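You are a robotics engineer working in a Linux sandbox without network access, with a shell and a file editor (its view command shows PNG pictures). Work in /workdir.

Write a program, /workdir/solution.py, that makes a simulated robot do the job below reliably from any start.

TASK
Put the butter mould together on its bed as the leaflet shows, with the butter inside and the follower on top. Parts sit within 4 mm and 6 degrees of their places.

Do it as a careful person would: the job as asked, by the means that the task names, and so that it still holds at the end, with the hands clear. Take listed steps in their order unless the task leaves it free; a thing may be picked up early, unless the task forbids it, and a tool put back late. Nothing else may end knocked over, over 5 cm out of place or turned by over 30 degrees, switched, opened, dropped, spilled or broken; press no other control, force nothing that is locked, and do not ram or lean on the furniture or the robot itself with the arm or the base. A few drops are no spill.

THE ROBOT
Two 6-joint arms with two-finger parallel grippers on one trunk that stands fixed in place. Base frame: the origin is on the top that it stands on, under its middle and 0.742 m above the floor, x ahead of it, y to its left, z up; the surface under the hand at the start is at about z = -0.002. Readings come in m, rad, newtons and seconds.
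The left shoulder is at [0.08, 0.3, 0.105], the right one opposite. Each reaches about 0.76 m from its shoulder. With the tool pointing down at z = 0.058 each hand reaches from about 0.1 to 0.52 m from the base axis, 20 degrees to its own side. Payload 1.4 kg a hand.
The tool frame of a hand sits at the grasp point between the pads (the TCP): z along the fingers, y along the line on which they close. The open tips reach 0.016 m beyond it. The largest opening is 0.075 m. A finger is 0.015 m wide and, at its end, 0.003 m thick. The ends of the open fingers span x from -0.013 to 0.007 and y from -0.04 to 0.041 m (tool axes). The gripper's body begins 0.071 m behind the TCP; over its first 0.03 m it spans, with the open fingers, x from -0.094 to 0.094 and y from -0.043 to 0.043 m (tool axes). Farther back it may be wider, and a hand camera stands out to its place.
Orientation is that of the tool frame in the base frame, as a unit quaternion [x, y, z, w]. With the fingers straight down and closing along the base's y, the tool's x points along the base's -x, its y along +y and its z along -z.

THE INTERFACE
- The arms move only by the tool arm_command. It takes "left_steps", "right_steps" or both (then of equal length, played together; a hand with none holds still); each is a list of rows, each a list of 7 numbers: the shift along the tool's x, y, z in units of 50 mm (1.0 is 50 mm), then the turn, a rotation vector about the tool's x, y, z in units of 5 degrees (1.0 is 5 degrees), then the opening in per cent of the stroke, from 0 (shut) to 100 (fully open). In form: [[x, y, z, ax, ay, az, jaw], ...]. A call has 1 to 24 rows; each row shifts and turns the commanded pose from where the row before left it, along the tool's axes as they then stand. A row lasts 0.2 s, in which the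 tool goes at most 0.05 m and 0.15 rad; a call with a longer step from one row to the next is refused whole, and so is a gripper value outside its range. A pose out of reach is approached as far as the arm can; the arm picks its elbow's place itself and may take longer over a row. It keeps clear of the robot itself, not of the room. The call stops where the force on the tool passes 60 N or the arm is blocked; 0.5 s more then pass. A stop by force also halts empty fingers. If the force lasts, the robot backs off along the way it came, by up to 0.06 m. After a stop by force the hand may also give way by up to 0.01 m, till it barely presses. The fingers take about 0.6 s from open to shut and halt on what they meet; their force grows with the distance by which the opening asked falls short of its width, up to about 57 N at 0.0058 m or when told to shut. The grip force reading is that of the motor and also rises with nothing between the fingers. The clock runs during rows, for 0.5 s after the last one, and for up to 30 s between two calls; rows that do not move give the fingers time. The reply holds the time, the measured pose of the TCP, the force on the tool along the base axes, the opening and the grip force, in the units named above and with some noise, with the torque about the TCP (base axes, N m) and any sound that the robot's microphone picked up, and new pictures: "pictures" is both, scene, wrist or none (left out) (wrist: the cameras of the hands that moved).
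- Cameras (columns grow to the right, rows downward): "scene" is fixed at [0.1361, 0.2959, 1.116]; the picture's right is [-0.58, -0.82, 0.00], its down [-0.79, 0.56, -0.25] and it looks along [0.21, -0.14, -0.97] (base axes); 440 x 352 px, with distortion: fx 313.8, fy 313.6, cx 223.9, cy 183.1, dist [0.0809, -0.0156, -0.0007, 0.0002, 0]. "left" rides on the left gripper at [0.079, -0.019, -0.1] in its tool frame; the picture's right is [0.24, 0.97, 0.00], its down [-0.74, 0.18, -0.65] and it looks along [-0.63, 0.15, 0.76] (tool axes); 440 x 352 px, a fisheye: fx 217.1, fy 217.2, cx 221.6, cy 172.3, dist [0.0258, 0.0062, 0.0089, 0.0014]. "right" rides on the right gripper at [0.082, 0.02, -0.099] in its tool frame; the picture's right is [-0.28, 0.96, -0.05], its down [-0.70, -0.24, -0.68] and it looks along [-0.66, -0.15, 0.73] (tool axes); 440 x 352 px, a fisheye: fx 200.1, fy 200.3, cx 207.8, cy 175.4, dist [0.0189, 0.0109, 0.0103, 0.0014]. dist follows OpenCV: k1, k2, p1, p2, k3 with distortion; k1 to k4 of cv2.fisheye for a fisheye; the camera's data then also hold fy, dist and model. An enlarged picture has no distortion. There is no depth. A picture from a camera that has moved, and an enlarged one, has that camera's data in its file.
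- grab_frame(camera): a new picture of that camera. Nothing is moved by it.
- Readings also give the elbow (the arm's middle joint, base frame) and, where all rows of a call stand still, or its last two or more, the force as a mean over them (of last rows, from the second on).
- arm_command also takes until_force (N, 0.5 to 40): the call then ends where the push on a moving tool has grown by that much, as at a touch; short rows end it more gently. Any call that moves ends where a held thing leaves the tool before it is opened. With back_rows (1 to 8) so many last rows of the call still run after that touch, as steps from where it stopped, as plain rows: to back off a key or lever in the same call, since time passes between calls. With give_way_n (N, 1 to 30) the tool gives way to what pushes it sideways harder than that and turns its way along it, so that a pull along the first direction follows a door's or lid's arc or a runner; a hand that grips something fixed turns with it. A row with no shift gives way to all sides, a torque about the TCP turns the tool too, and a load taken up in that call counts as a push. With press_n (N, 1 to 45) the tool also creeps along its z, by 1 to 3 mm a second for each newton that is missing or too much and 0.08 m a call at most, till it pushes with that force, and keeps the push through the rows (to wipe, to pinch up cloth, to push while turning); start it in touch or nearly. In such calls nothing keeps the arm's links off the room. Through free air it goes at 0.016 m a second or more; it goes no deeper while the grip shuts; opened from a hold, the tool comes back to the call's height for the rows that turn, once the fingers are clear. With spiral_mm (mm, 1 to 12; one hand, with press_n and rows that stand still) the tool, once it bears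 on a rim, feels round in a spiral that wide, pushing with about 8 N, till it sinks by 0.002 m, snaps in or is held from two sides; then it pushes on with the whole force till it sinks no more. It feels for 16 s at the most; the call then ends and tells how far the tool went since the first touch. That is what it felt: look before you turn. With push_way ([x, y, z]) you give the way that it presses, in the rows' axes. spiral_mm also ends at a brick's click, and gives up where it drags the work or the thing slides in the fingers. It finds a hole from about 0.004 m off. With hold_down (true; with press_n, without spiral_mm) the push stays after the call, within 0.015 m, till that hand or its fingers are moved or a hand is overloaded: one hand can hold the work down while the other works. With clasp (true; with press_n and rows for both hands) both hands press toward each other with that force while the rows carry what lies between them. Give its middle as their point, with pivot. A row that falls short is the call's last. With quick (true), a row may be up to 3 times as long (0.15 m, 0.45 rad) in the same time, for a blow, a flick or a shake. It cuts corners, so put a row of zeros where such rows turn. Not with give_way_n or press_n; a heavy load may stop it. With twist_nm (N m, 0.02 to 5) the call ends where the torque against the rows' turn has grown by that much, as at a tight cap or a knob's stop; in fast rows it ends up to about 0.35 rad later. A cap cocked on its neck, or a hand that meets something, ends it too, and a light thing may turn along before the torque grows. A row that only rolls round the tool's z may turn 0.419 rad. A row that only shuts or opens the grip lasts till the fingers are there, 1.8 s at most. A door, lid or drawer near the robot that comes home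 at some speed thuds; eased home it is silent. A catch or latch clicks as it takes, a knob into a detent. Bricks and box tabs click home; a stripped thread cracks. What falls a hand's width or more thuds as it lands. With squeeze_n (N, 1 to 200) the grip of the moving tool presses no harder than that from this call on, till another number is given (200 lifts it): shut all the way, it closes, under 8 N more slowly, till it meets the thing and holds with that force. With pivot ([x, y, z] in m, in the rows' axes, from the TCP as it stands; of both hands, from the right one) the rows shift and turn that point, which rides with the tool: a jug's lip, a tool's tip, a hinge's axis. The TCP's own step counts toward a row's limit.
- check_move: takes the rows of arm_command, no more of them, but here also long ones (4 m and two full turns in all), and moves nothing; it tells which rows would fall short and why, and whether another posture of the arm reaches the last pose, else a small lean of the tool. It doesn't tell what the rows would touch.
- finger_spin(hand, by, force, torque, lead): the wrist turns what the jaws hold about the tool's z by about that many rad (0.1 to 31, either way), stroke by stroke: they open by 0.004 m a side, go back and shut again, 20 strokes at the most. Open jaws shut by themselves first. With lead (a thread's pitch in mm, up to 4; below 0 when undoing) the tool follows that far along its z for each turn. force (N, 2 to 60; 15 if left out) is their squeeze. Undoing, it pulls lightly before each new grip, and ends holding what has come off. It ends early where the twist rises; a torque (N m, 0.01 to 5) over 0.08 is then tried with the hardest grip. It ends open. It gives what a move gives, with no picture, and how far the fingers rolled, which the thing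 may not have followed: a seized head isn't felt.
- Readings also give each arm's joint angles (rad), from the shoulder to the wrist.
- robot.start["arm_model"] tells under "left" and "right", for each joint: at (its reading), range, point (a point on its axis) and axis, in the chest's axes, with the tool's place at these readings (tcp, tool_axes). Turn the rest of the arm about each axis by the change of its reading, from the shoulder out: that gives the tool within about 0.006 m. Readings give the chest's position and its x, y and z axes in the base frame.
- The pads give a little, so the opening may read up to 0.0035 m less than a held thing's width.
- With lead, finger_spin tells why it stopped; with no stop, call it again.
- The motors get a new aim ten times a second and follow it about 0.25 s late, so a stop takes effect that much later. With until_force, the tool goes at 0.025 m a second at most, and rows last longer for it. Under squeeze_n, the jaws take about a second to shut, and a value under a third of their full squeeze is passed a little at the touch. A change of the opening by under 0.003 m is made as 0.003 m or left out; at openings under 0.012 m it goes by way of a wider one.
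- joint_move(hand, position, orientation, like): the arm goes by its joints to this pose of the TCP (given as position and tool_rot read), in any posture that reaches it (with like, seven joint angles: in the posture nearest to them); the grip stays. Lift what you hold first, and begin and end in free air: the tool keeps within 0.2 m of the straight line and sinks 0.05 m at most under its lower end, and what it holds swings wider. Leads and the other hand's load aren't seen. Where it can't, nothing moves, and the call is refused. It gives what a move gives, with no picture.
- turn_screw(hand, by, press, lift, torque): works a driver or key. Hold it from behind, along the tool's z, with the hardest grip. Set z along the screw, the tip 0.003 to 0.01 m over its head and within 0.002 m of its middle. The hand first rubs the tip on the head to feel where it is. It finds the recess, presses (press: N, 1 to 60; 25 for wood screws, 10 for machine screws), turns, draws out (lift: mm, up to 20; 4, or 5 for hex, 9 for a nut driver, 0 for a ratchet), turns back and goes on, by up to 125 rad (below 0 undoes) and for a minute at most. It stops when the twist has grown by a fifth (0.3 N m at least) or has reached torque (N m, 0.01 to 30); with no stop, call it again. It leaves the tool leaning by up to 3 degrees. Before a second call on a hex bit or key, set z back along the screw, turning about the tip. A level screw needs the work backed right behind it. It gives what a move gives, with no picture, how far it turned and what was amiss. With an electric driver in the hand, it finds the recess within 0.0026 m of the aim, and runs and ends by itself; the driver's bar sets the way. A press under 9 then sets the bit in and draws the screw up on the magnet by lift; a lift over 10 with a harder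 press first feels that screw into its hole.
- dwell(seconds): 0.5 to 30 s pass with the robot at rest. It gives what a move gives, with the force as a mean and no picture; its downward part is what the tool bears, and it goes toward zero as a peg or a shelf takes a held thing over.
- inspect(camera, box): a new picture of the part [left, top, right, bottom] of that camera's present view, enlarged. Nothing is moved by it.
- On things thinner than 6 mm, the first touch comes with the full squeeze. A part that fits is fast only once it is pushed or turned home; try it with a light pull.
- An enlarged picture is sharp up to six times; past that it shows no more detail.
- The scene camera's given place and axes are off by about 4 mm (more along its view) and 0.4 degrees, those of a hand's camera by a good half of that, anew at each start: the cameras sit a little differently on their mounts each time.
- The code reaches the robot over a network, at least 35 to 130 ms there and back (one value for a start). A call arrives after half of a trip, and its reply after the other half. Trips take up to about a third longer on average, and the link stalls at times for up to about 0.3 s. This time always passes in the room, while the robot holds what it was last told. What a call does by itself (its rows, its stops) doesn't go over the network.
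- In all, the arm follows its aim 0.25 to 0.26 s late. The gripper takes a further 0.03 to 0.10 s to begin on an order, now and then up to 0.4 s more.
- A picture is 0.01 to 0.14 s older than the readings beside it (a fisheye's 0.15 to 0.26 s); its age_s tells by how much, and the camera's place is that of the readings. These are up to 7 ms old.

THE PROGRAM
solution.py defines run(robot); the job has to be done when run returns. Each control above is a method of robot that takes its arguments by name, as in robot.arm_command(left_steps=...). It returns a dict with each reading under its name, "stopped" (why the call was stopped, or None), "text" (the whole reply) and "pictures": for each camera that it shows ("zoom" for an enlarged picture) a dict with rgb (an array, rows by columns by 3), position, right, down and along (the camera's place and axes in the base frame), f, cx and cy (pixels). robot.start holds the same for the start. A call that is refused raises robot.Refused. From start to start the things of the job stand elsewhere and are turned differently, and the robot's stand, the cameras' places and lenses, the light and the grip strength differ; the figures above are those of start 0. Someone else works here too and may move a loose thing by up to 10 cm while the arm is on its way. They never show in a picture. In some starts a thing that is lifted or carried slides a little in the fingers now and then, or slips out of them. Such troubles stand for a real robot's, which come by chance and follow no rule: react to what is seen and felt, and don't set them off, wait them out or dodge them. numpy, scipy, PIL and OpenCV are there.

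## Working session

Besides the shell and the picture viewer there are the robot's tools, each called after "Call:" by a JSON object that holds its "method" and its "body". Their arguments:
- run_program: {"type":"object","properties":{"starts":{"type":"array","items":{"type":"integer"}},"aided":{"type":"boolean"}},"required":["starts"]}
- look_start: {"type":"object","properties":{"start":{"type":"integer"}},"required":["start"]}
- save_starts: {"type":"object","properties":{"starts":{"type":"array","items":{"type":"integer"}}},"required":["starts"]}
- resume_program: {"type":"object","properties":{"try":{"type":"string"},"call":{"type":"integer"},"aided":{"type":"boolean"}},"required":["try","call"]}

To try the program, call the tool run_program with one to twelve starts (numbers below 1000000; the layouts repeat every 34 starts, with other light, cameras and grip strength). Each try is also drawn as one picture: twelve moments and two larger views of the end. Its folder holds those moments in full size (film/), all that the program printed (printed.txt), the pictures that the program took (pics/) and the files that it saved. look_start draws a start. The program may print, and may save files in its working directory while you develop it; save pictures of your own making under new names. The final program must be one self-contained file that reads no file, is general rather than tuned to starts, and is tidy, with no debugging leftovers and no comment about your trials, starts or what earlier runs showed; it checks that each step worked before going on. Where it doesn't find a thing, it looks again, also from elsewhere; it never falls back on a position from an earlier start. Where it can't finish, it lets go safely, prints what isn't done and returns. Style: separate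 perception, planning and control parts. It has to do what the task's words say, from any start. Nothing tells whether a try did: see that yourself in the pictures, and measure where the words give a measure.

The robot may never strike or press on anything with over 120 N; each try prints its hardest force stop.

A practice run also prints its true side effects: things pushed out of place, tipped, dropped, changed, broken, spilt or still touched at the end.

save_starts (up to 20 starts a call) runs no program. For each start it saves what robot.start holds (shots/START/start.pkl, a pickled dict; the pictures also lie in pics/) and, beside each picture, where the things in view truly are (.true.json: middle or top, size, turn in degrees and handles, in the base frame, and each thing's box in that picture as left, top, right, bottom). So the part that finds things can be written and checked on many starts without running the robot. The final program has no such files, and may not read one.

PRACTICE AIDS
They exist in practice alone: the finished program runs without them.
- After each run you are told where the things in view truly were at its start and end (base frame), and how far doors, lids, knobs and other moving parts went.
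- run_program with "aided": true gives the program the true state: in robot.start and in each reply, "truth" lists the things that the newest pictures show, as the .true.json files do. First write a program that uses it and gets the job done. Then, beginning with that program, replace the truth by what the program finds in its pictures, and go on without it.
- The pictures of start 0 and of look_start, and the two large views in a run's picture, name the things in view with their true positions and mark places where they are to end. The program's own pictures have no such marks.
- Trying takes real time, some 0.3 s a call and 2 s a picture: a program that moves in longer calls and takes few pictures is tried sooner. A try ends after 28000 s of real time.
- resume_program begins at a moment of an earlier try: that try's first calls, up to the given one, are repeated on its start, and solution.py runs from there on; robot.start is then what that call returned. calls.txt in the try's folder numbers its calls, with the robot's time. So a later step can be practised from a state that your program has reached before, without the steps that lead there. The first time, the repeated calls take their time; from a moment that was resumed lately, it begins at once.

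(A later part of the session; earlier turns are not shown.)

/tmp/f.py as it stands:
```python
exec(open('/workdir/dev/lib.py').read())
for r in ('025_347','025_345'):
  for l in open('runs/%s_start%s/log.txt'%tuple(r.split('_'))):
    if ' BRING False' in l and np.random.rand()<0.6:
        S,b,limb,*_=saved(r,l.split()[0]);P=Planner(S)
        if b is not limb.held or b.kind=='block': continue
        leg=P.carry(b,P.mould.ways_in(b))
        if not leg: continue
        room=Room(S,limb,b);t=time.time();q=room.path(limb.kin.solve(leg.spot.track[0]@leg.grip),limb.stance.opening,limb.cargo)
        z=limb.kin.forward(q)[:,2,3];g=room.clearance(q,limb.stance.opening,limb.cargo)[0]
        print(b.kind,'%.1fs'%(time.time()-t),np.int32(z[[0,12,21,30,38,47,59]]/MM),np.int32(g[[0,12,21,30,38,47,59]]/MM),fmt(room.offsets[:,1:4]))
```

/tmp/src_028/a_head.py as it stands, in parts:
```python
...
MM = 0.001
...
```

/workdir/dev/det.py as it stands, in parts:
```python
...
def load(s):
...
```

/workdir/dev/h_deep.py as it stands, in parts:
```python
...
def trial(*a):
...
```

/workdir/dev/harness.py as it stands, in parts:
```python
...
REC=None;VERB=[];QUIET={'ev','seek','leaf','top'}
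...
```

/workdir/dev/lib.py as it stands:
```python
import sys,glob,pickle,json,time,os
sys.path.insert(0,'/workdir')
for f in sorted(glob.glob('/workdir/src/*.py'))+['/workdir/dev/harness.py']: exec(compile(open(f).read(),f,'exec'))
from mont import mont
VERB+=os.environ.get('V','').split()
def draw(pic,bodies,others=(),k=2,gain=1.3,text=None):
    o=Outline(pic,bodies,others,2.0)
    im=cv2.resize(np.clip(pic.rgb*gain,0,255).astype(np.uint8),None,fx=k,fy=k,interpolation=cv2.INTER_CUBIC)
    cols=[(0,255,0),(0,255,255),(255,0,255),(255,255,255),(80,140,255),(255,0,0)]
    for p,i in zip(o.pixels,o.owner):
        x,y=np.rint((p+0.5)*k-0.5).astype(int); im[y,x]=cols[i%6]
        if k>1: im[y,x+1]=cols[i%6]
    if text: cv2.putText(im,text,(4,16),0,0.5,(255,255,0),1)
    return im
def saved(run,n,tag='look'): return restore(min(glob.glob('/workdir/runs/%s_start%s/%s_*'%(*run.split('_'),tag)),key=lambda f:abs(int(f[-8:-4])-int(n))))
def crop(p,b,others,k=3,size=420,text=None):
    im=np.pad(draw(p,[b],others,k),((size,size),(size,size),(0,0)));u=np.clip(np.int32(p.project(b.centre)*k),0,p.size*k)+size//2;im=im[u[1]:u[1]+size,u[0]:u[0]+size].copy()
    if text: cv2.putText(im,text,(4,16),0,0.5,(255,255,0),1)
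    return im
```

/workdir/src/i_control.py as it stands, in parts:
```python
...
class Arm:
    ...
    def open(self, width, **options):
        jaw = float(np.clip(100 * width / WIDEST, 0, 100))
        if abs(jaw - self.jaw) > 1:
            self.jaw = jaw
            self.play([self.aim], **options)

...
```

```bash
cd /workdir && rm -rf runs/055*/pics && cat > /tmp/a55.py <<'E'
import json,numpy as np
for r in ('379','391'):
    D=json.load(open(f'runs/055_start{r}/deep.json'))
    print(r,len(D),set(d[0] for d in D))
    for sq in sorted(set(d[0] for d in D)):
        rows=[]
        for s,o in D:
            if s!=sq: continue
            o=np.array(o)
            t0,d0=o[0,0],o[0,1]
            ramp=d0+15*(o[2,0]-t0-.17)
            rows.append((ramp,o[2,1],o[2,2],o[3,1],o[3,2],o[4,1],o[4,2]))
        rows=np.array(rows)
        print('sq',sq,len(rows))
        for a in range(-6,24,3):
            m=(rows[:,0]>=a)&(rows[:,0]<a+3)
            if m.sum(): print(a,m.sum(),'depth1 max %.1f mean %.1f F1 max %.1f mean %.1f | last depth mean %.1f max %.1f F mean %.1f max %.1f | overshoot max %.1f'%(rows[m,1].max(),rows[m,1].mean(),rows[m,2].max(),rows[m,2].mean(),rows[m,5].mean(),rows[m,5].max(),rows[m,6].mean(),rows[m,6].max(),(rows[m,1]-rows[m,5]).max()))
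E
python /tmp/a55.py
```

```text
379 160 {2}
sq 2 160
3 6 depth1 max 6.8 mean 5.8 F1 max 8.4 mean 2.3 | last depth mean 7.9 max 9.3 F mean 3.1 max 5.7 | overshoot max -0.5
6 11 depth1 max 7.7 mean 5.8 F1 max 10.4 mean 2.8 | last depth mean 7.3 max 9.8 F mean 4.2 max 6.4 | overshoot max 0.0
9 47 depth1 max 9.6 mean 7.7 F1 max 14.3 mean 4.1 | last depth mean 8.3 max 10.9 F mean 3.7 max 12.5 | overshoot max 0.0
12 29 depth1 max 9.8 mean 7.7 F1 max 12.8 mean 4.1 | last depth mean 8.2 max 10.0 F mean 3.8 max 6.2 | overshoot max 0.0
15 35 depth1 max 9.8 mean 7.9 F1 max 8.6 mean 3.1 | last depth mean 8.0 max 10.7 F mean 3.4 max 9.5 | overshoot max 0.2
18 30 depth1 max 10.0 mean 7.8 F1 max 7.7 mean 3.7 | last depth mean 7.9 max 10.0 F mean 3.5 max 7.0 | overshoot max 0.4
21 1 depth1 max 6.1 mean 6.1 F1 max 2.3 mean 2.3 | last depth mean 6.1 max 6.1 F mean 1.6 max 1.6 | overshoot max 0.0
391 160 {2}
sq 2 160
3 7 depth1 max 6.0 mean 4.5 F1 max 4.2 mean 2.3 | last depth mean 6.1 max 8.5 F mean 3.8 max 6.8 | overshoot max 0.0
6 7 depth1 max 7.6 mean 5.8 F1 max 10.0 mean 4.9 | last depth mean 6.1 max 7.6 F mean 2.9 max 4.8 | overshoot max 0.0
9 41 depth1 max 7.8 mean 5.7 F1 max 13.8 mean 3.9 | last depth mean 6.0 max 8.5 F mean 3.7 max 7.3 | overshoot max 0.0
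12 45 depth1 max 8.4 mean 5.7 F1 max 9.4 mean 3.9 | last depth mean 5.8 max 8.4 F mean 3.6 max 7.6 | overshoot max 0.2
15 27 depth1 max 8.9 mean 6.7 F1 max 18.2 mean 4.8 | last depth mean 6.7 max 8.7 F mean 3.8 max 6.7 | overshoot max 1.0
18 25 depth1 max 7.6 mean 5.5 F1 max 9.1 mean 3.6 | last depth mean 5.6 max 7.6 F mean 3.4 max 6.6 | overshoot max 0.0
21 3 depth1 max 10.0 mean 8.5 F1 max 20.2 mean 13.9 | last depth mean 7.7 max 8.5 F mean 5.0 max 6.4 | overshoot max 1.5
```

```bash
cd /workdir && cat src/j_job.py
```

```text
# ======================================================================================
# The job
# ======================================================================================

class Hands:
    """What the two arms do together: look at things, and take, place and push them."""

    OVERVIEW = dict(right=[(0.2, -0.1, 1.33, 1.42, 0, 0), (0.45, -0.2, 1.25, 1.4, -0.55, 1.5)],
                    left=[(0.5, -0.1, 1.33, 1.42, 0, 0), (1.2, -0.25, 1.6, 1.4, 0.6, -1.85)])
    MORE_VIEWS = [("left", (-0.35, -0.1, 1.4, 1.4, 0.7, -1.15)), ("left", (0.5, -0.1, 1.4, 1.4, 0.6, -1.5)),
                  ("right", (0.9, -0.1, 1.35, 1.4, -0.6, 1.3)), ("left", (0.0, -0.2, 1.3, 1.2, 0.0, 0.0))]

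    def __init__(self, robot):
        self.limbs = {hand: Limb(hand, robot.start) for hand in HANDS}
        self.arms = {limb: Arm(robot, limb, self.limbs) for limb in self.limbs.values()}
        self.cameras = Cameras(robot, self.limbs)
        self.scene = Scene(self.cameras)
        self.mould = Mould(self.scene)
        self.butter_slips = 0       # each makes the next grip on it firmer
        self.butter_lack = 0.0      # how much narrower it feels than it looks

    def other(self, limb):
        return next(other for other in self.arms if other is not limb)

    def room(self, limb):
        other = self.other(limb)
        return Room(self.scene, limb, limb.held, Room(self.scene, other).bulk([other.posture], other.stance.opening, other.cargo))

    def travel(self, limb, posture):
        debug("travel", limb.hand, posture)
        self.arms[limb].travel(self.room(limb).path(posture, limb.stance.opening, limb.cargo), 0.8 if limb.held else 1.0)

    # ---- looking ----

    def survey(self):
        """The first look round, from high postures that are safe before anything is known."""
        scene, cameras = self.scene, self.cameras
        for hand, postures in self.OVERVIEW.items():
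            self.arms[self.limbs[hand]].visit(postures)
            cameras.measure_mount(hand)
        points = area(scene.WORK_MIDDLE, scene.WORK_RADIUS, scene.level)
        pictures = [cameras.mosaic(name, points) for name in cameras.lenses]
        for hand, posture in self.MORE_VIEWS:
            self.arms[self.limbs[hand]].visit([posture])
            pictures.append(cameras.mosaic(hand, points))
            debug_save("survey", (scene, pictures), None)
            scene.survey(pictures)
            debug("survey", scene.missing(), scene.kit.scale)
            if scene.holder and scene.of_kind("leaflet"):
                break
            pictures = pictures[-2:] + [cameras.mosaic("scene", points)]

    def explore(self):
        """Looks for what is missing, closely, where the table has not been seen well."""
        points, weights = self.scene.blind_spots()
        free = [limb for limb in self.arms if not limb.held]
        for limb in sorted(free, key=lambda limb: norm(points - limb.kin.foot) @ weights):
            posture, quality = self.room(limb).lookout(points, weights, 0.27, other_eye=self.cameras.fixed.local[:3, 3], inertia=0)
            weights = weights * (1 - 0.8 * quality)
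            with contextlib.suppress(*MISHAPS):
                self.post(limb, posture)
        around = np.concatenate([points + step for step in 0.04 * np.vstack([np.eye(3), -np.eye(3)[:2]])])
        pictures = [self.cameras.mosaic(name, around) for name in ["scene"] + [limb.hand for limb in free]]
        debug_save("survey", (self.scene, pictures), self.scene.kit)
        self.scene.survey(pictures)
        debug("explored", self.scene.missing())

    def post(self, limb, posture):
        """Takes an empty hand to a posture from which it is to look."""
        if norm(posture - limb.posture) > 0.01:
            self.travel(limb, posture)
        self.arms[limb].open(WIDEST)

    def watch(self, leg, postures, points):
        """Sends the idle arm out of the way, to where its camera sees the points."""
        idle, stance = self.other(leg.limb), self.other(leg.limb).stance
        taken = Room(self.scene, leg.limb).bulk(postures + [leg.limb.posture], WIDEST)
        self.post(idle, self.room(idle).lookout(points, np.ones(len(points)), 0.33, taken, self.cameras.fixed.local[:3, 3])[0])
        if idle.stance is not stance:
            self.scene.register(self.cameras.whole(idle.hand))

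    def locate(self, part, limb, site=None, shifts=4, turns=3):
        doubt = level_doubt(part, (shifts, shifts, shifts / 2), turns)
        if part is limb.held:
            into = carry(inverse(part.local) @ inverse(PAD))
            askew = np.arccos(np.abs(part.local[1, :3]).max()) / DEG * (part.kind not in ("pin", "follower"))
            doubt = into @ spread((shifts, 0.7, shifts), (1 + askew / 2, 2 * turns, 1.5 + askew / 4)) @ into.T
        if not self.scene.locate(part, limb, doubt, site):
            raise Trouble("the %s is not where it was" % part.kind)

    def examine(self, parts):
        """Looks at some parts from the best places that the hands can take; gives those that were not seen."""
        points = np.concatenate([apply(part.world, part.shape.corners[::5]) for part in parts])
        points = points[points[:, 2] >= np.median(points[:, 2])] + 0.004 * UP
        limbs = sorted(self.arms, key=lambda limb: norm(points.mean(0) - limb.kin.foot))
        for limb in limbs:
            with contextlib.suppress(*MISHAPS):
                self.post(limb, self.room(limb).lookout(points, np.ones(len(points)), 0.24, None, self.cameras.fixed.local[:3, 3], 0)[0])
        return [part for part in parts if not any(self.scene.locate(part, limb, level_doubt(part, shifts, 0.7 * shifts))
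                                                  for limb, shifts in zip(limbs, (2.5, 5)))]

    # ---- handling ----

    def fetch(self, leg):
        """Picks a part up; False if it lies so far from where it was thought to that a new plan is needed."""
        part, limb = leg.part, leg.limb
        self.watch(leg, leg.postures(leg.spot.track) + leg.postures(self.mould.way_out(part)), apply(leg.spot.track[1], dots(part.shape)))
        if not self.grasp(leg):
            return False
        lift = self.mould.way_out(part)
        limb.take(part)
        self.arms[limb].glide(lift[0] @ inverse(lift[1]) @ limb.tool, 5 * MM)
        self.locate(part, limb)
        slide = (limb.tool @ inverse(leg.grip) - part.world)[2, 3]
        if part.kind == "butter" and slide > 4 * MM:
            self.butter_slips += 1
            self.arms[limb].glide(shift(z=slide) @ lift[1] @ leg.grip)
            self.release(limb)
        return part is limb.held

    def grasp(self, leg):
        """Closes in on a part, looking on the way, and shuts the fingers on it; False if it has moved too far."""
        part, limb, arm = leg.part, leg.limb, self.arms[leg.limb]
        planned, room = part.world @ leg.grip, Room(self.scene, limb, part)
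        openings = np.minimum(leg.width + 2 * np.array([0.011, 0.007, FINGER_GAP]), WIDEST)
        self.travel(limb, limb.kin.solve(planned @ shift(z=-APPROACH)))
        arm.open(max(limb.stance.opening, openings[0]))
        for back, shifts, turns, within in ((0.028, 4, 3, 2 * MM), (0, 2, 2, 1.2 * MM)):
            self.locate(part, limb, shifts=shifts, turns=turns)
            tool = part.world @ leg.grip
            if size_of(twist_between(planned, tool), 0.05) > 0.012 or room.margin(limb.kin.solve(tool @ shift(z=-back))) < 0:
                return False
            arm.open(max(openings, key=lambda opening: min(room.clearance(limb.kin.solve(tool)[None], opening)[0][0], 0.004)))
            if not back and limb.stance.opening < leg.width + 2 * FINGER_GAP:
                arm.glide(tool @ shift(z=-0.02), 0.7 * MM)
            arm.glide(tool @ shift(z=-back), within)
        if norm(arm.miss()[:3]) > 2 * MM:
            arm.relax()
        if part.kind in ("side", "end") and 0.8 < abs(leg.grip[1, 1]) < 0.995 and lean(part.world) < 15 * DEG:
            self.square_up(leg)
        if part.kind == "butter" and np.abs(leg.grip[:3, 1]).max() > 0.995:
            depth = np.interp(self.butter_slips, (0, 1, 3), (2.4, 2.8, 4)) * MM
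            self.butter_lack = leg.width - arm.pinch(leg.width - self.butter_lack, depth)
        else:
            arm.shut(min(4 + self.butter_slips / 2, 6) if part.kind == "butter" else 200)
        if not -11 * MM < limb.stance.opening - leg.width < 3 * MM or limb.stance.opening < 3 * MM:
            raise Trouble("the fingers missed the %s" % part.kind)
        return True

    def square_up(self, leg):
        """Leans a board over on its foot till it is square to fingers that have come at it askew."""
        arm, part, closing = self.arms[leg.limb], leg.part, leg.grip[:3, 1]
        leaning, tips = part.local @ turn(x=np.arctan(closing[2] / closing[1])), apply(leg.grip, (0, 0, 0.01))
        arm.open(leg.width + 2 * MM)
        arm.glide(shift(*(apply(leaning, tips) - apply(part.local, tips))) @ part.local @ leg.grip @ shift(z=0.006), 2 * MM)
        part.local = leaning

    def deliver(self, leg):
        """Leads the held part along its track and lets it go there, unless it has shifted so that a new plan is needed."""
        part, limb, arm, track = leg.part, leg.limb, self.arms[leg.limb], leg.spot.track
        self.watch(leg, leg.postures(track), apply(track[1], dots(part.shape)))
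        if self.mould.entered(part)[0] is None:
            self.travel(limb, limb.kin.solve(track[0] @ inverse(part.local)))
        for _ in range(1 if part.kind == "bar" else 2):
            self.locate(part, limb, track[-1])
            if size_of(twist_between(leg.grip, inverse(part.local)), 0.06) > 6 * MM:
                return None
            if leg.relay:
                return self.take_over(leg.relay)
            arm.glide(track[0] @ inverse(part.local), 2 * MM)
            arm.glide(track[1] @ inverse(part.local), 1.2 * MM)
            self.locate(part, limb, track[-1], 1.5, 1)
            arm.glide(track[1] @ inverse(part.local), 1.0 * MM)
            through = all(arm.ease(where @ inverse(part.local)) for where in track[2:])
            arm.relax()
            seen = self.scene.locate(part, limb, level_doubt(part, 1.5, 1.5)) or part.kind != "butter"
            away, angle = self.mould.offset(part, track[-1])
            debug("placed", part.kind, through, away / MM, angle / DEG)
            if seen and norm(away) < (6 if len(track) == 3 else 4 if through else 2.5) * MM and angle < 6 * DEG:
                return self.release(limb)
            if part.kind != "bar":
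                arm.glide(shift(*(track[0] - track[-1])[:3, 3]) @ track[-1] @ inverse(part.local))
        raise Trouble("the %s does not go in" % part.kind)

    def draw_out(self, part):
        """Pulls a held bar out of the mortise that it is in."""
        limb, out = next(limb for limb in self.arms if limb.held is part), self.mould.entered(part)[1]
        if part.kind == "bar" and out is not None:
            if not self.arms[limb].ease(part.world @ shift(out) @ self.scene.kit.at(-128) @ inverse(part.local)):
                raise Trouble("the bar does not come out")

    def take_over(self, leg):
        """Takes a part out of the other hand."""
        giver = self.other(leg.limb)
        if self.grasp(leg):
            giver.let_go()
            leg.limb.take(leg.part)
            self.withdraw(giver)
            self.locate(leg.part, leg.limb)

    def withdraw(self, limb):
        self.arms[limb].open(limb.stance.opening + 2 * FINGER_GAP + 2 * MM)
        self.arms[limb].glide(limb.tool @ shift(z=-APPROACH))

    def release(self, limb):
        part = limb.held
        limb.let_go()
        self.withdraw(limb)
        seat = self.mould.entered(part)[0]
        if seat is not None and part.kind != "bar":
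            self.mould.align(part, seat)
        self.locate(part, limb, shifts=3, turns=2)
        debug("released", part.kind, [(self.mould.offset(part, seat)[0] / MM, self.mould.offset(part, seat)[1] / DEG) for seat in [seat] if seat is not None])

    def push(self, leg):
        """Pushes a part along a track with shut fingers."""
        part, limb, arm, track = leg.part, leg.limb, self.arms[leg.limb], leg.spot.track
        run_up = inverse(track[0]) @ part.local
        self.watch(leg, leg.postures(track) + leg.postures(track[:2]), apply(track[-1], dots(part.shape)))
        arm.shut(200)
        self.travel(limb, limb.kin.solve(track[0] @ leg.grip @ shift(z=-APPROACH)))
        self.locate(part, limb)
        if norm(twist_between(track[0] @ run_up, part.local)[:3]) > 6 * MM:
            return
        arm.glide(track[0] @ leg.grip, 1.5 * MM)
        all(arm.ease(where @ leg.grip) for where in track[2:])
        arm.relax()
        part.local = limb.tool @ inverse(leg.grip) @ blend(np.eye(4), run_up, -0.3)
        arm.glide(limb.tool @ inverse(leg.grip) @ inverse(run_up) @ leg.grip)
        arm.glide(limb.tool @ shift(z=-APPROACH))
        self.locate(part, limb)
        debug("pushed", md(twist_between(track[-1], part.local)))

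    def back_off(self, limb):
        """Frees a hand from where a step broke off."""
        arm, part = self.arms[limb], limb.held
        arm.relax()
        arm.await_fingers()
        if part and not limb.still_holds():
            limb.let_go()
            self.scene.lose(part)
            self.butter_slips += part.kind == "butter"
        if limb.held:
            lift = self.mould.way_out(part)
            if gaps_between(self.room(limb).bodies, apply(limb.tool, limb.cargo)).min() < 0.01 or part.centre[2] < 0.05:
                arm.glide(lift[0] @ inverse(lift[1]) @ limb.tool)
            self.locate(part, limb, shifts=8, turns=10)
        elif self.room(limb).clearance(limb.posture[None], limb.stance.opening)[0][0] < 0.01:
            arm.open(limb.stance.opening + 2 * FINGER_GAP * (arm.jaw == 0))
            arm.glide(limb.tool @ shift(z=-APPROACH))


class Job:
    """Looks, plans and moves, one carry at a time, till every part has been seen in its seat."""

    MOST_STEPS, MOST_SETBACKS, MOST_LOOKS = 100, 10, 8

    def __init__(self, robot):
        self.hands = Hands(robot)
        self.scene, self.mould, self.planner = self.hands.scene, self.hands.mould, Planner(self.hands.scene)
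        self.part, self.goals = None, []        # what is being handled, and where it is to go
        self.offers = 0                         # how often it has been taken there with the present grip
        self.block_place = None                 # where the pin holder belongs, if it had to be moved
        self.looks, self.pushes, self.checked = 4, {}, False

    def run(self):
        try:
            self.hands.survey()
            for _ in range(self.MOST_STEPS) if self.scene.bed else ():
                if not self.attempt():
                    break
        except MISHAPS as trouble:
            print("Stopped: %s." % trouble)
        finally:
            self.finish()

    def attempt(self):
        """Does one step, or recovers from it; False when there is no more to do."""
        try:
            return self.step()
        except MISHAPS as trouble:
            debug("TROUBLE", trouble if isinstance(trouble, Trouble) else traceback.format_exc())
            self.planner.whim += 1
            self.recover()
            if self.planner.whim > self.MOST_SETBACKS:
                raise trouble
            return True

    def recover(self):
        for limb in self.hands.arms:
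            limb.setbacks.append(limb.posture)
            with contextlib.suppress(*MISHAPS):
                self.hands.back_off(limb)
        if self.part in self.scene.bodies and not self.part.parent:
            self.check_on(self.part)
        self.looks = 3 * bool(self.scene.lost)

    def check_on(self, body):
        if self.hands.examine([body]):
            self.scene.lose(body)
            self.looks = 3

    def step(self):
        if self.part and self.part.parent:
            return self.bring()
        self.part = None
        self.mould.straighten()
        strays = [body for body in self.scene.bodies if body.misses > 1 and body.kind in Kit.MASSES]
        kind = next((kind for kind in self.mould.undone() if not self.past_mending(kind)), None)
        if strays and kind:
            self.check_on(strays[0])
        elif self.scene.missing() and (self.looks > 0 or kind and not self.waiting(kind)):
            if self.looks <= -self.MOST_LOOKS:
                return False
            self.looks -= 1
            self.hands.explore()
        elif kind:
            self.checked = False
            self.advance(kind)
        elif self.block_place is not None and self.scene.of_kind("block"):
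            goals = [from_above(shift(x, y) @ self.block_place, 100 * np.hypot(x, y))
                     for x, y in itertools.product((-0.015, 0, 0.015), repeat=2)]
            if self.carry(self.planner.carry(self.scene.of_kind("block")[0], goals, True), goals):
                self.block_place = None
        elif not self.checked:
            self.checked = True
            self.hands.examine([part for part in self.scene.bodies if part.kind != "butter" and self.mould.entered(part)[0] is not None])
        else:
            return False
        return True

    def waiting(self, kind):
        return [part for part in self.scene.of_kind(kind) if not self.mould.sits(part)]

    def past_mending(self, kind):
        """Tells whether parts are built in by later ones and have already been pushed in vain."""
        order = list(self.scene.kit.seats())
        later = [part for other in order[order.index(kind) + 1:] for part in self.scene.of_kind(other)]
        return any(map(self.mould.sits, later)) and all(self.pushes.get(part, 0) >= 2 for part in self.waiting(kind))

    def advance(self, kind):
        """Does one step toward filling the seats of one kind."""
        mould, planner = self.mould, self.planner
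        parts = [part for part in self.waiting(kind) if mould.litters(part) and planner.whim < 3] or self.waiting(kind)
        for part in parts:
            seat, out = mould.entered(part)
            if seat is None or mould.stands_free(part) or kind == "bar" and out > 37 * self.scene.kit.mm:
                continue
            if self.pushes.get(part, 0) < 2:
                self.part, self.pushes[part] = part, self.pushes.get(part, 0) + 1
                leg = planner.push_home(part)
                if leg:
                    debug("PUSH", kind, out / MM, leg.limb.hand, leg.cost)
                    return self.hands.push(leg)
        leg = planner.cheapest([planner.carry(part, mould.ways_in(part)) for part in parts])
        cost = leg.cost if leg else np.inf
        for part in parts if cost > planner.DEAR else ():
            shove = planner.shove(part, cost)
            if shove:
                debug("SHOVE", kind, cost, shove.cost, shove.limb.hand, part.world, shove.spot.track[-1])
                self.part = part
                return self.hands.push(shove)
            clearing = planner.clearing(part, mould.ways_in(part), cost)
            if clearing:
                debug("CLEAR", kind, cost, clearing[0].part.kind)
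                if clearing[0].part.kind == "block" and self.block_place is None:
                    self.block_place = clearing[0].part.local
                return self.carry(*clearing)
        self.part = parts[0]
        return self.carry(leg, leg and mould.ways_in(leg.part))

    def carry(self, leg, goals):
        if not leg:
            raise Trouble("the hands cannot get at what comes next")
        debug("LEG", leg.part.kind, leg.limb.hand, leg.cost, leg.grip, leg.part.world, leg.spot.track[-1])
        self.part, self.goals, self.offers = leg.part, goals, 0
        return self.hands.fetch(leg) and self.bring()

    def bring(self):
        """Takes the held part toward its goals; where that keeps failing, it is set down for a new grip."""
        self.offers += 1
        threaded = self.part.kind == "bar" and self.mould.entered(self.part)[0] is not None
        goals = self.mould.ways_in(self.part) if threaded else self.goals
        leg = self.offers < 4 + 2 * threaded and self.planner.carry(self.part, goals, threaded) or self.set_down()
        debug("BRING", bool(leg.relay), leg.cost, leg.grip, leg.spot.track[-1])
        self.pushes.pop(self.part, None)
        self.hands.deliver(leg)
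        if self.mould.entered(self.part)[0] is not None:
            self.planner.whim = 0
        return True

    def set_down(self):
        self.hands.draw_out(self.part)
        for rest in (self.scene.kit.rests(self.part.kind)[0], None):
            leg = self.planner.carry(self.part, self.planner.free_spots(self.part, rest=rest), True)
            if leg:
                return leg
        raise Trouble("there is no place to set the %s down" % self.part.kind)

    def finish(self):
        """Leaves the hands empty and clear, and tells what is not done."""
        for limb in self.hands.arms if self.scene.bed else ():
            with contextlib.suppress(*MISHAPS):
                if limb.held:
                    self.hands.deliver(self.set_down())
            with contextlib.suppress(*MISHAPS):
                if limb.held and self.mould.entered(limb.held)[0] is not None:
                    self.hands.release(limb)
                self.hands.back_off(limb)
        for limb in [limb for limb in self.hands.arms if not limb.held] * 2 if self.scene.bed else ():
            with contextlib.suppress(*MISHAPS):
                self.hands.post(limb, np.array(self.hands.OVERVIEW[limb.hand][0]))
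        undone = self.mould.undone() if self.scene.bed else list(self.scene.kit.seats())
        print("Not in place: %s." % ", ".join(undone) if undone else "The mould is put together.")
```

```bash
cd /workdir && cat > /tmp/a55.py <<'E'
import json,numpy as np
for r in ('379','391'):
    D=json.load(open(f'runs/055_start{r}/deep.json'))
    print(r)
    for s,o in D[:26]:
        o=np.array(o);t0=o[0,0]
        print(' | '.join('%.2f %5.1f %4.1f'%(a-t0,b,c) for a,b,c in o))
E
python /tmp/a55.py; cat dev/h_deep.py
```

```text
379
0.00 -21.5  0.1 | 1.30  -8.6  0.0 | 2.10   0.4  1.1 | 3.50   3.8  5.3 | 4.30   3.1  6.4
0.00 -21.5  0.0 | 1.40  -3.5  0.1 | 2.20   2.0  2.6 | 3.10   2.0  2.7 | 3.90   2.0  2.4
0.00 -19.0  0.0 | 0.80 -10.0  0.1 | 2.70   1.5  2.3 | 3.60   1.5  2.0 | 4.40   1.5  1.6
0.00 -19.4  0.0 | 1.40  -1.5  0.0 | 2.50   1.3  1.2 | 3.60   1.3  1.4 | 4.40   1.3  1.6
0.00 -19.6  0.1 | 0.90  -7.7  0.0 | 3.30   7.3 15.6 | 4.70   8.9  2.4 | 6.00   8.0  6.3
0.00 -19.2  0.1 | 0.80 -10.2  0.0 | 1.80   4.7  0.1 | 2.60   7.3  3.5 | 3.40   7.3  4.4
0.00 -18.7  0.1 | 1.50  -3.8  0.1 | 2.30   7.0  6.0 | 3.20   7.5  4.9 | 4.00   7.5  4.8
0.00 -19.6  0.1 | 0.80 -10.7  0.0 | 1.90   6.6  4.9 | 2.80   6.8  3.2 | 3.60   6.8  2.5
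0.00 -19.2  0.2 | 1.40  -4.2  0.0 | 2.30   7.0  4.2 | 3.20   7.0  4.3 | 4.00   7.0  4.4
0.00 -20.8  0.1 | 1.40  -4.9  0.1 | 2.30   6.6  2.6 | 3.10   6.8  2.9 | 3.90   6.8  2.5
0.00 -21.2  0.0 | 0.90 -12.3  0.1 | 2.00   5.2  2.5 | 2.80   7.5  6.1 | 3.60   7.5  5.7
0.00 -19.4  0.0 | 1.50   1.5  0.1 | 2.50   7.0  3.1 | 3.30   7.0  3.4 | 4.20   7.0  3.0
0.00 -20.1  0.1 | 1.40  -2.2  0.0 | 2.30   6.6  2.6 | 3.10   6.6  1.8 | 4.00   6.6  2.4
0.00 -18.5  0.0 | 1.30  -3.5  0.1 | 2.80   7.5  4.3 | 3.60   7.5  4.6 | 4.50   7.5  4.8
0.00 -19.4  0.1 | 1.30  -4.5  0.1 | 2.50   6.8  3.0 | 3.30   6.8  3.2 | 4.10   6.8  3.9
0.00 -19.2  0.0 | 1.30  -4.0  0.1 | 2.20   7.0  4.5 | 3.00   7.3  4.4 | 3.90   7.3  4.1
0.00 -20.8  0.0 | 0.80 -10.7  0.0 | 2.70   5.9  1.7 | 3.50   5.9  0.9 | 4.30   5.9  1.9
0.00 -20.1  0.1 | 1.40  -7.0  0.0 | 2.30   5.7 13.3 | 3.20   7.3  4.7 | 4.00   7.3  4.0
0.00 -19.9  0.0 | 1.50  -1.7  0.1 | 2.70   6.8  3.0 | 3.60   6.8  2.4 | 4.40   6.8  2.9
0.00 -18.3  0.0 | 1.30  -0.3  0.1 | 2.30   7.5  5.9 | 3.10   7.5  5.7 | 4.00   7.5  5.4
0.00 -19.4  0.1 | 1.30  -4.5  0.1 | 2.20   6.8  4.5 | 3.00   7.0  3.4 | 3.90   7.0  3.7
0.00 -20.1  0.1 | 1.40  -4.9  0.1 | 2.20   6.6  2.6 | 3.10   6.6  2.2 | 3.90   6.6  3.0
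0.00 -20.3  0.1 | 1.40  -2.4  0.1 | 3.00   6.1  2.3 | 3.80   6.1  1.9 | 4.60   6.1  1.6
0.00 -20.8  0.1 | 0.80 -10.7  0.1 | 2.50   5.9  1.6 | 3.30   5.9  1.4 | 4.20   5.9  1.2
0.00 -21.0  0.0 | 0.90 -10.9  0.1 | 2.70   6.6  2.5 | 3.60   6.6  2.2 | 4.50   6.6  1.9
0.00 -19.4  0.0 | 1.40  -3.5  0.0 | 2.40   7.5  5.0 | 3.30   7.5  5.1 | 4.10   7.5  5.4
391
0.00 -19.4  0.0 | 1.50   0.3  8.3 | 2.30   1.3  2.1 | 3.10   1.3  2.5 | 3.90   1.3  2.5
0.00 -18.6  0.0 | 0.90  -6.8  0.0 | 1.70   1.7  3.2 | 2.50   1.7  2.6 | 3.30   1.7  3.2
0.00 -17.4  0.0 | 1.50   0.3  2.0 | 2.60   3.7  9.1 | 3.90   5.5 20.8 | 5.20   4.4  6.6
0.00 -17.6  0.1 | 1.30  -2.6  0.1 | 2.40   3.0  2.6 | 3.20   3.0  2.6 | 4.00   3.0  2.8
0.00 -17.9  0.1 | 1.30  -0.1  0.1 | 2.70   2.6  2.3 | 3.50   2.6  1.8 | 4.30   2.6  1.7
0.00 -16.5  0.1 | 1.30  -0.5  0.2 | 2.10   2.4  2.1 | 2.90   2.4  0.6 | 3.70   2.4  1.8
0.00 -16.7  0.0 | 0.80  -6.6  0.1 | 1.60   2.2  1.0 | 2.90   6.6  2.6 | 3.70   5.3  6.7
0.00 -16.7  0.1 | 1.30  -4.8  0.1 | 2.20   3.9  2.5 | 3.00   3.9  2.6 | 3.80   3.9  2.7
0.00 -17.2  0.1 | 1.30   0.8  0.0 | 2.20   3.5  2.1 | 3.00   3.5  2.1 | 3.80   3.5  1.9
0.00 -18.5  0.0 | 1.40  -0.5  0.1 | 2.20   4.6  4.5 | 3.00   4.6  4.9 | 3.80   4.6  4.5
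0.00 -19.4  0.1 | 1.30  -1.5  0.1 | 2.10   4.0  3.5 | 2.90   4.0  3.3 | 3.70   4.0  3.5
0.00 -16.8  0.0 | 1.40   1.2  0.0 | 2.20   3.7  2.1 | 3.00   3.7  2.3 | 3.80   3.7  2.6
0.00 -17.4  0.0 | 0.80  -8.4  0.1 | 2.00   3.3  1.6 | 2.80   3.3  2.4 | 3.60   3.3  1.8
0.00 -16.7  0.1 | 1.50   1.3  0.1 | 2.60   3.9  3.3 | 3.30   3.9  2.9 | 4.10   3.9  3.1
0.00 -17.0  0.0 | 0.80  -7.3  0.0 | 2.30   3.7  2.1 | 3.10   3.7  2.2 | 3.90   3.7  1.9
0.00 -17.4  0.0 | 1.30   0.6  0.0 | 2.10   3.3  1.6 | 2.90   3.3  1.4 | 3.70   3.3  1.4
0.00 -18.6  0.1 | 1.00  -9.6  0.1 | 2.40   4.6  4.6 | 3.20   4.6  4.4 | 4.00   4.6  4.3
0.00 -17.6  0.0 | 1.30  -2.4  0.1 | 2.10   3.3  1.3 | 2.90   3.3  1.5 | 3.70   3.3  1.6
0.00 -17.7  0.0 | 1.30   0.3  0.1 | 3.10   6.0 12.7 | 3.90   5.7  6.8 | 4.70   5.1  6.6
0.00 -16.8  0.0 | 0.80  -7.8  0.1 | 1.90   3.9  2.3 | 2.70   3.9  2.4 | 3.50   3.9  2.7
0.00 -17.2  0.2 | 0.80  -8.2  0.1 | 1.90   3.5  2.0 | 2.70   3.5  1.9 | 3.40   3.5  2.1
0.00 -17.6  0.1 | 1.30   0.3  0.1 | 2.10   3.1  1.8 | 2.90   3.1  1.4 | 3.70   3.1  1.7
0.00 -17.7  0.0 | 0.80  -8.7  0.0 | 3.40   5.7  6.9 | 4.70   5.5  7.3 | 5.50   5.3  6.5
0.00 -18.6  0.2 | 1.30  -0.6  0.0 | 2.30   4.6  4.7 | 3.10   4.6  4.3 | 3.90   4.6  4.4
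0.00 -19.4  0.2 | 1.30  -1.4  0.1 | 2.70   4.0  2.9 | 3.50   4.0  2.9 | 4.20   4.0  2.7
0.00 -16.8  0.0 | 1.30  -1.9  0.0 | 2.10   3.7  2.4 | 2.90   3.9  1.9 | 3.70   3.9  2.4
H=job.hands;S=job.scene
while not S.of_kind('butter'): H.explore()
p=S.of_kind('butter')[0];w=53*S.kit.scale
def plan():
    ways=[g for g in grips(S.kit,'butter',job.planner.figure) if g[0][2,2]<-.98 and g[2]==0]
    return Router(S,p,ways).best(job.mould.way_out(p),[from_above(p.world)])
leg=plan();arm=H.arms[leg.limb];h=leg.limb.hand
class Done(Exception): pass
op=lambda: leg.limb.stance.opening/MM
F=lambda: REC.last[h+'_finger_force']
D=[]
def go(x,n=2,**k):
    arm.jaw=float(min(100,100*x*MM/WIDEST))
    try: arm.play([arm.aim]*n,**k)
    except Trouble: return 1
    return 0
def trial(*a):
    T=leg.limb.tool;now=(46*S.kit.mm-leg.grip[2,3])/MM+16;last=w-2;rnd=np.random.default_rng(0)
    for k in range(cfg['n']):
        for ov in cfg['ov']:
            go(last+13,1,squeeze_n=200);arm.glide(T@shift(z=(ov-now)*MM),1.5*MM)
            for j in range(6):
                go(last+7+rnd.random()*3,2,squeeze_n=200);s=op()
                L=go(0,7,squeeze_n=cfg['sq']);a=op(),F();go(0,1);b=F();go(0,1)
                D.append((ov,j,w-s,w-a[0],a[1],w-op(),(b+F())/2,L));last=op()
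        if last<w-25: break
    go(75);json.dump(D,open('deep.json','w'))
    raise Done
arm.pinch=trial
try:
    while not H.grasp(leg): leg=plan()
except Done: pass
```

```bash
cd /workdir && ls -t dev/h_*.py | head -20; for f in $(ls -t dev/h_*.py | head -9 | tail -7); do echo "== $f"; sed -n '/^def trial/,/raise Done/p' $f | cut -c1-220; done; cat mk.sh
```

```text
dev/h_time.py
dev/h_deep.py
dev/h_air.py
dev/h_wedge.py
dev/h_lift.py
dev/h_sq.py
dev/h_pre.py
dev/h_id.py
dev/h_map.py
dev/h_drop.py
dev/h_short.py
dev/h_chk.py
dev/h_fric.py
dev/h_sag.py
== dev/h_air.py
== dev/h_wedge.py
== dev/h_lift.py
== dev/h_sq.py
def trial(sq):
    global w,o
    j0=arm.jaw;T=leg.limb.tool;o=[]
    for k in range(22):
        o.append('|');go(w+13,1,squeeze_n=200)
        U=T@shift(y=.0012*(-1)**k)@turn(z=1.5*DEG*(-1)**(k//2));arm.glide(U)
        for d in (1.0,1.9,1.9,1.9,1.9):
            go(w-d+9,2,squeeze_n=200);p=w+9-op()
            go(0,7,squeeze_n=2)
            if op()>w+1: o.append('again');go(0,4)
            o.append('%.0f>%.0f/%.0f'%(10*p,10*(w-op()),F()))
            W=op()+np.interp(F(),(0,2.8,4.6,8.7,20),(0,1.4,2.2,3.1,4))
            if W<w-1.2:
                if F()<.7: go(0,10);W=op()+np.interp(F(),(0,2.8,4.6,8.7,20),(0,1.4,2.2,3.1,4))
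                o.append('DENT%.1f'%(w-W));w=W
    debug('SQ',*o)
    go(75)
    raise Done
== dev/h_pre.py
def trial(sq):
    job.leg=leg;debug_save('ck',job,S.kit)
    r=REC.check_move(**{h+'_steps':[[0,0,0,0,0,0,90]]});debug('SQ',list(r),r['text'][:300])
    r=REC.grab_frame(camera='scene');debug('SQ',list(r),r['text'][:300])
    r=REC.inspect(camera=h,box=[100,100,200,180]);debug('SQ',list(r),r['text'][:300])
    arm.jaw=0;arm.play([arm.aim],squeeze_n=4);debug('SQ',REC.last['text'].replace('\n',' ; '))
    raise Done
== dev/h_id.py
== dev/h_map.py
#!/bin/bash
# usage: mk.sh '{"resume":"runs/../ck_0123.pkl","until":"end"}'
cd /workdir; echo "${1:-{\}}" > cfg.json; cat src/*.py dev/harness.py dev/main.py > solution.py; python -c "import ast;ast.parse(open('solution.py').read())"
```

```bash
cd /workdir; for f in h_air h_lift h_wedge; do echo "== $f"; cat dev/$f.py | cut -c1-240; done; cat dev/main.py; ls -d runs/04* runs/03* | tr '\n' ' '
```

```text
== h_air
import random
D=[]
def cmd(x,move=0,**k):
    r=REC.arm_command(left_steps=[[0,0,move,0,0,0,100*x/75]],**k);return [r['time'],r['left_grip_width']/MM,r['left_finger_force']]
def dw(s):
    r=REC.dwell(seconds=s);return [r['time'],r['left_grip_width']/MM,r['left_finger_force']]
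a=cmd(58,squeeze_n=200);a=dw(.5)
for k in range(200):
    s=(-1)**k;b=cmd(56.5-1.5*s,.02*s);c=dw(.5);D.append(('pos',a,b,c));a=c
for k in range(120):
    cmd(70,squeeze_n=200);a=dw(.5);b=cmd(0,.02*(-1)**k,squeeze_n=2);o=[a,b]
    for j in range(3):
        s=.5+random.random()*.2;o.append(dw(s)+[s])
    D.append(('sq',*o))
json.dump(D,open('air.json','w'));print(REC.last['text'][:200])
== h_lift
H=job.hands;S=job.scene
p=S.of_kind('butter')[0];leg=job.planner.carry(p,job.mould.ways_in(p));limb=leg.limb;arm=H.arms[limb];w=leg.width/MM;h=limb.hand
op=lambda: REC.last[h+'_grip_width']/MM
F=lambda: REC.last[h+'_finger_force']
def mk(d,more):
    def pinch(width):
        global o
        arm.open(width+(6-d)*MM,squeeze_n=200);arm.play([arm.aim]*2);o=['d',d,'more',more,'w',w,'pre',op()]
        arm.shut(2);o+=['op',op(),F()]
        if more:
            arm.play([arm.aim]*5,squeeze_n=more);o+=['then',op(),F()]
    return pinch
for k in range(cfg['n']):
    d,more=cfg['v'][k%len(cfg['v'])];arm.pinch=mk(d,more)
    while not H.grasp(leg): pass
    z0=REC.last[h+'_wrist_force'][2];T=limb.tool;limb.take(p);g0=p.local.copy()
    try:
        arm.glide(shift(z=.018)@T);o+=['up',op(),F(),'fz',REC.last[h+'_wrist_force'][2]-z0]
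        arm.play([arm.aim]*20);o+=['wait',op(),F()]
        H.locate(p,limb);sl=md(twist_between(inverse(g0),inverse(p.local)));o+=['slide',sl[2],sl[4]]
        arm.glide(shift(z=max(-sl[2],0)*MM)@T)
    except Trouble as e: o+=['LEFT',str(e)[:20]]
    debug('LIFT',*o)
    limb.let_go();arm.open(WIDEST);arm.glide(T@shift(z=-.05));p.local=T@inverse(leg.grip);H.locate(p,limb)
== h_wedge
H=job.hands;S=job.scene
p=S.of_kind('butter')[0];leg=job.planner.carry(p,job.mould.ways_in(p));limb=leg.limb;arm=H.arms[limb];w=leg.width/MM;h=limb.hand
op=lambda: REC.last[h+'_grip_width']/MM
F=lambda: REC.last[h+'_finger_force']
def mk(d,more):
    def pinch(width):
        global o
        T=limb.tool;o=['d',d,'w',w]
        arm.glide(T@shift(z=-.018),1*MM);arm.open(round(w-d)*MM,squeeze_n=200);arm.play([arm.aim]*2);o+=['pre',op()];z0=REC.last[h+'_wrist_force'][2]
        for z in ((-16,-14,-12,-10,-8,-6,-3,0) if more else (0,)):
            arm.steer(limb.reading_for(T@shift(z=z*MM)),1,np.inf,0.003);o+=['%.0f:%.1f/%.1f/%.1f'%(arm.miss()[2]/MM,op(),F(),REC.last[h+'_wrist_force'][2]-z0)]
        arm.relax()
    return pinch
for k in range(cfg['n']):
    d,more=cfg['v'][k%len(cfg['v'])];arm.pinch=mk(d,more)
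    while not H.grasp(leg): pass
    z0=REC.last[h+'_wrist_force'][2];T=limb.tool;limb.take(p);g0=p.local.copy()
    try:
        arm.glide(shift(z=.018)@T);o+=['up',op(),F(),'fz',REC.last[h+'_wrist_force'][2]-z0]
        arm.play([arm.aim]*20);o+=['wait',op(),F()]
        H.locate(p,limb);sl=md(twist_between(inverse(g0),inverse(p.local)));o+=['slide',sl[2],sl[4]]
        arm.glide(shift(z=max(-sl[2],0)*MM)@T)
    except Trouble as e: o+=['LEFT',str(e)[:20]]
    debug('LIFT',*o)
    limb.let_go();arm.open(WIDEST);arm.glide(T@shift(z=-.05));p.local=T@inverse(leg.grip);H.locate(p,limb)
def report(job):
    S=job.scene;o=[]
    for p in S.bodies:
        seat,out=job.mould.entered(p)
        if seat is not None: a,g=job.mould.offset(p,seat);o.append('%s %.1f/%.1f'%(p.kind[:3],norm(a)/MM,g/DEG))
    debug('END',S.bed.local,S.kit.scale,*o)
def run(robot):
    global REC
    cfg=json.load(open('/workdir/cfg.json'))
    REC=robot=Rec(robot)
    try:
        if cfg.get('resume'):
            job=restore(glob.glob('/workdir/'+cfg['resume'])[0]);REC.n=int(cfg['resume'][-8:-4])
        else:
            job=Job(robot)
            if not cfg.get("nosurvey"): job.hands.survey()
        if cfg.get('hook'): exec(open('/workdir/dev/'+cfg['hook']).read(),dict(globals(),job=job,cfg=cfg))
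        for _ in range(cfg.get('steps',job.MOST_STEPS)):
            debug_save('ck',job,job.scene.kit)
            if cfg.get('until')=='survey' and not (job.scene.missing() and job.looks>0): break
            if cfg.get('until','survey')!='survey' and cfg['until'] not in job.mould.undone(): break
            if REC.n>cfg.get('cap',2200): debug('FAIL','cap');break
            if not job.attempt(): break
    except Exception as e:
        debug('FAIL',traceback.format_exc());print(REC.n,repr(e))
    json.dump(REC.truths,open('truth.json','w'))
    job.finish()
    if job.scene.bed: report(job)
    debug('TIME','real %.0f wait %.0f sim %.0f'%(time.time()-REC.t0,REC.wait,REC.t))
runs/030_start341 runs/030_start343 runs/030_start352 runs/030_start353 runs/030_start356 runs/030_start358 runs/030_start364 runs/030_start365 runs/030_start366 runs/031_start343 runs/031_start351 runs/031_start365 runs/031_start371 runs/032_start343 runs/032_start351 runs/032_start365 runs/033_start343 runs/033_start351 runs/033_start365 runs/034_start343 runs/034_start351 runs/034_start365 runs/035_start343 runs/035_start351 runs/035_start365 runs/036_start343 runs/036_start351 runs/036_start365 runs/037_start343 runs/037_start351 runs/037_start365 runs/038_start365 runs/039_start343 runs/039_start351 runs/039_start365 runs/040_start351 runs/041_start351 runs/042_start343 runs/042_start351 runs/042_start365 runs/043_start343 runs/043_start356 runs/043_start365 runs/043_start371 runs/044_start343 runs/044_start365 runs/044_start371 runs/045_start343 runs/045_start365 runs/045_start371 runs/046_start342 runs/046_start343 runs/046_start344 runs/046_start345 runs/046_start346 runs/046_start347 runs/046_start348 runs/046_start365 runs/046_start366 runs/047_start345 runs/048_start345 runs/049_start345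 
```

```bash
cd /workdir && python - <<'E'
s=open('dev/h_deep.py').read()
a=s.index('def trial');b=s.index('arm.pinch=trial')
s=s[:a]+'''def trial(*a):
    rnd=np.random.default_rng(0);W=w
    def cmd(x,n,**k):
        r=REC.arm_command(**{h+'_steps':[[0,0,0,0,0,0,float(min(100,100*x/75))]]*n},**k)
        return [w-r[h+'_grip_width']/MM,r[h+'_finger_force'],int(bool(r['stopped']))]
    for k in range(cfg['n']):
        sq,pre,hold=cfg['v'][k%len(cfg['v'])];d=rnd.uniform(2.0,3.3)
        o=[cmd(W+11,2,squeeze_n=200)]
        o.append(cmd(W-d+pre,2))
        o.append(cmd(W-d,5,squeeze_n=sq))
        if o[-1][1]>hold+.8: o+=[cmd(0,4,squeeze_n=hold),cmd(0,4)]
        D.append((sq,pre,hold,w-W,d,o))
        if o[-1][1]<.6: W-=1.5
        else: W+=.6*(w-o[-1][0]+np.interp(o[-1][1],(0,2.8,4.6,8.7,20),(0,1.4,2.2,3.1,4))-W)
        if W<w-22: break
    cmd(75,2,squeeze_n=200);json.dump(D,open('deep.json','w'))
    raise Done
'''+s[b:]
open('dev/h_pos.py','w').write(s)
E
./mk.sh '{"hook":"h_pos.py","steps":0,"n":140,"v":[[200,4,1],[7,4,1],[200,4,2],[200,7,1]]}'
```

```text
(no output)
```

Call:
{"method": "run_program", "body": {"starts": [379,391,377], "aided": true}}

```text
start 379: the program ran to its end; ended at 365 s after 264 calls; force stops 0; side effects: bm butter broken; picture: runs/056_start379/film.png
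truly, at the start (base frame, m): long mould side middle [0.5, -0.03, 0.03], turned -84.0 degrees; short mould end middle [0.431, 0.019, 0.025], turned 96.0 degrees; tie bar middle [0.477, -0.229, 0.003], turned 50.0 degrees; brass pin middle [0.16, -0.122, -0.002], turned -118.0 degrees; long mould side middle [0.551, -0.025, 0.03], turned -84.0 degrees; short mould end middle [0.443, -0.092, 0.025], turned 96.0 degrees; tie bar middle [0.406, -0.312, 0.003], turned -106.0 degrees; brass pin middle [0.191, -0.313, -0.002], turned 164.0 degrees; butter pat middle [0.233, 0.228, 0.014], turned -22.0 degrees; knobbed follower middle [0.14, 0.022, 0.018], turned 79.0 degrees; marble slab middle [0.387, 0.192, -0.005], turned -70.0 degrees; butter mould leaflet middle [0.633, 0.335, 0.113], turned -93.0 degrees; pin holder middle [0.151, -0.174, 0.007], turned -66.0 degrees; board holder middle [0.494, -0.03, 0.0], turned -84.0 degrees; buttermilk jug middle [0.707, -0.498, 0.096], turned 117.0 degrees
truly, at the end (base frame, m): long mould side middle [0.5, -0.03, 0.03], turned -84.0 degrees; short mould end middle [0.431, 0.019, 0.025], turned 96.0 degrees; tie bar middle [0.477, -0.229, 0.003], turned 50.0 degrees; brass pin middle [0.16, -0.122, -0.002], turned -118.0 degrees; long mould side middle [0.551, -0.025, 0.03], turned -84.0 degrees; short mould end middle [0.443, -0.092, 0.025], turned 96.0 degrees; tie bar middle [0.406, -0.312, 0.003], turned -106.0 degrees; brass pin middle [0.191, -0.313, -0.002], turned 164.0 degrees; butter pat middle [0.231, 0.227, 0.014], turned -22.0 degrees; knobbed follower middle [0.14, 0.022, 0.018], turned 79.0 degrees; pin holder middle [0.151, -0.174, 0.007], turned -66.0 degrees; marble slab middle [0.387, 0.192, -0.005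], turned -70.0 degrees; board holder middle [0.494, -0.03, 0.0], turned -84.0 degrees; butter mould leaflet middle [0.633, 0.335, 0.113], turned -93.0 degrees
Not in place: side, end, bar, pin, butter, follower.

start 391: the program ran to its end; ended at 792 s after 589 calls; force stops 0; side effects: bm butter broken; picture: runs/056_start391/film.png
truly, at the start (base frame, m): long mould side middle [0.371, -0.112, 0.038], turned -169.0 degrees; short mould end middle [0.415, -0.037, 0.034], turned 11.0 degrees; tie bar middle [0.144, -0.185, 0.01], turned -143.0 degrees; brass pin middle [0.232, 0.243, 0.005], turned -121.0 degrees; long mould side middle [0.381, -0.164, 0.038], turned -169.0 degrees; short mould end middle [0.301, -0.059, 0.034], turned 11.0 degrees; tie bar middle [0.467, -0.264, 0.01], turned 146.0 degrees; brass pin middle [0.321, 0.228, 0.005], turned 154.0 degrees; butter pat middle [0.42, 0.265, 0.022], turned -132.0 degrees; knobbed follower middle [0.569, 0.213, 0.026], turned 80.0 degrees; board holder middle [0.37, -0.106, 0.007], turned -169.0 degrees; pin holder middle [0.111, 0.114, 0.021], turned -128.0 degrees; butter mould leaflet middle [0.758, -0.193, 0.123], turned -167.0 degrees; marble slab middle [0.652, 0.04, 0.002], turned 155.0 degrees
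truly, at the end (base frame, m): long mould side middle [0.371, -0.112, 0.038], turned -169.0 degrees; short mould end middle [0.415, -0.037, 0.034], turned 11.0 degrees; tie bar middle [0.144, -0.185, 0.01], turned -143.0 degrees; brass pin middle [0.232, 0.243, 0.005], turned -121.0 degrees; long mould side middle [0.381, -0.164, 0.038], turned -169.0 degrees; short mould end middle [0.301, -0.059, 0.034], turned 11.0 degrees; tie bar middle [0.467, -0.264, 0.01], turned 146.0 degrees; brass pin middle [0.321, 0.228, 0.005], turned 154.0 degrees; butter pat middle [0.421, 0.265, 0.022], turned -133.0 degrees; knobbed follower middle [0.569, 0.213, 0.026], turned 80.0 degrees; board holder middle [0.37, -0.106, 0.007], turned -169.0 degrees
Not in place: side, end, bar, pin, butter, follower.

start 377: the program ran to its end; ended at 209 s after 159 calls; force stops 0; side effects: bm butter broken; picture: runs/056_start377/film.png
truly, at the start (base frame, m): long mould side middle [0.465, 0.093, 0.032], turned -98.0 degrees; short mould end middle [0.409, 0.159, 0.028], turned -98.0 degrees; tie bar middle [0.395, -0.252, 0.005], turned -83.0 degrees; brass pin middle [0.4, -0.158, -0.001], turned 79.0 degrees; long mould side middle [0.518, 0.086, 0.032], turned -98.0 degrees; short mould end middle [0.393, 0.044, 0.028], turned 82.0 degrees; tie bar middle [0.422, -0.079, 0.005], turned 75.0 degrees; brass pin middle [0.25, -0.069, -0.001], turned 73.0 degrees; butter pat middle [0.448, 0.305, 0.024], turned -100.0 degrees; knobbed follower middle [0.308, 0.368, 0.02], turned -72.0 degrees; marble slab middle [0.427, 0.369, -0.004], turned -100.0 degrees; buttermilk jug middle [0.542, -0.431, 0.097], turned 55.0 degrees; board holder middle [0.459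, 0.094, 0.002], turned -98.0 degrees; butter mould leaflet middle [0.722, 0.387, 0.123], turned -99.0 degrees; pin holder middle [0.123, -0.028, 0.015], turned -104.0 degrees
truly, at the end (base frame, m): long mould side middle [0.465, 0.093, 0.032], turned -98.0 degrees; short mould end middle [0.409, 0.159, 0.028], turned -98.0 degrees; tie bar middle [0.395, -0.252, 0.005], turned -83.0 degrees; brass pin middle [0.4, -0.158, -0.001], turned 79.0 degrees; long mould side middle [0.518, 0.086, 0.032], turned -98.0 degrees; short mould end middle [0.393, 0.044, 0.028], turned 82.0 degrees; tie bar middle [0.422, -0.079, 0.005], turned 75.0 degrees; brass pin middle [0.25, -0.069, -0.001], turned 73.0 degrees; butter pat middle [0.448, 0.306, 0.024], turned -101.0 degrees; knobbed follower middle [0.308, 0.368, 0.02], turned -72.0 degrees; marble slab middle [0.427, 0.369, -0.004], turned -100.0 degrees; buttermilk jug middle [0.542, -0.431, 0.097], turned 55.0 degrees; pin holder middle [0.123, -0.028, 0.015], turned -104.0 degrees
Not in place: side, end, bar, pin, butter, follower.
```

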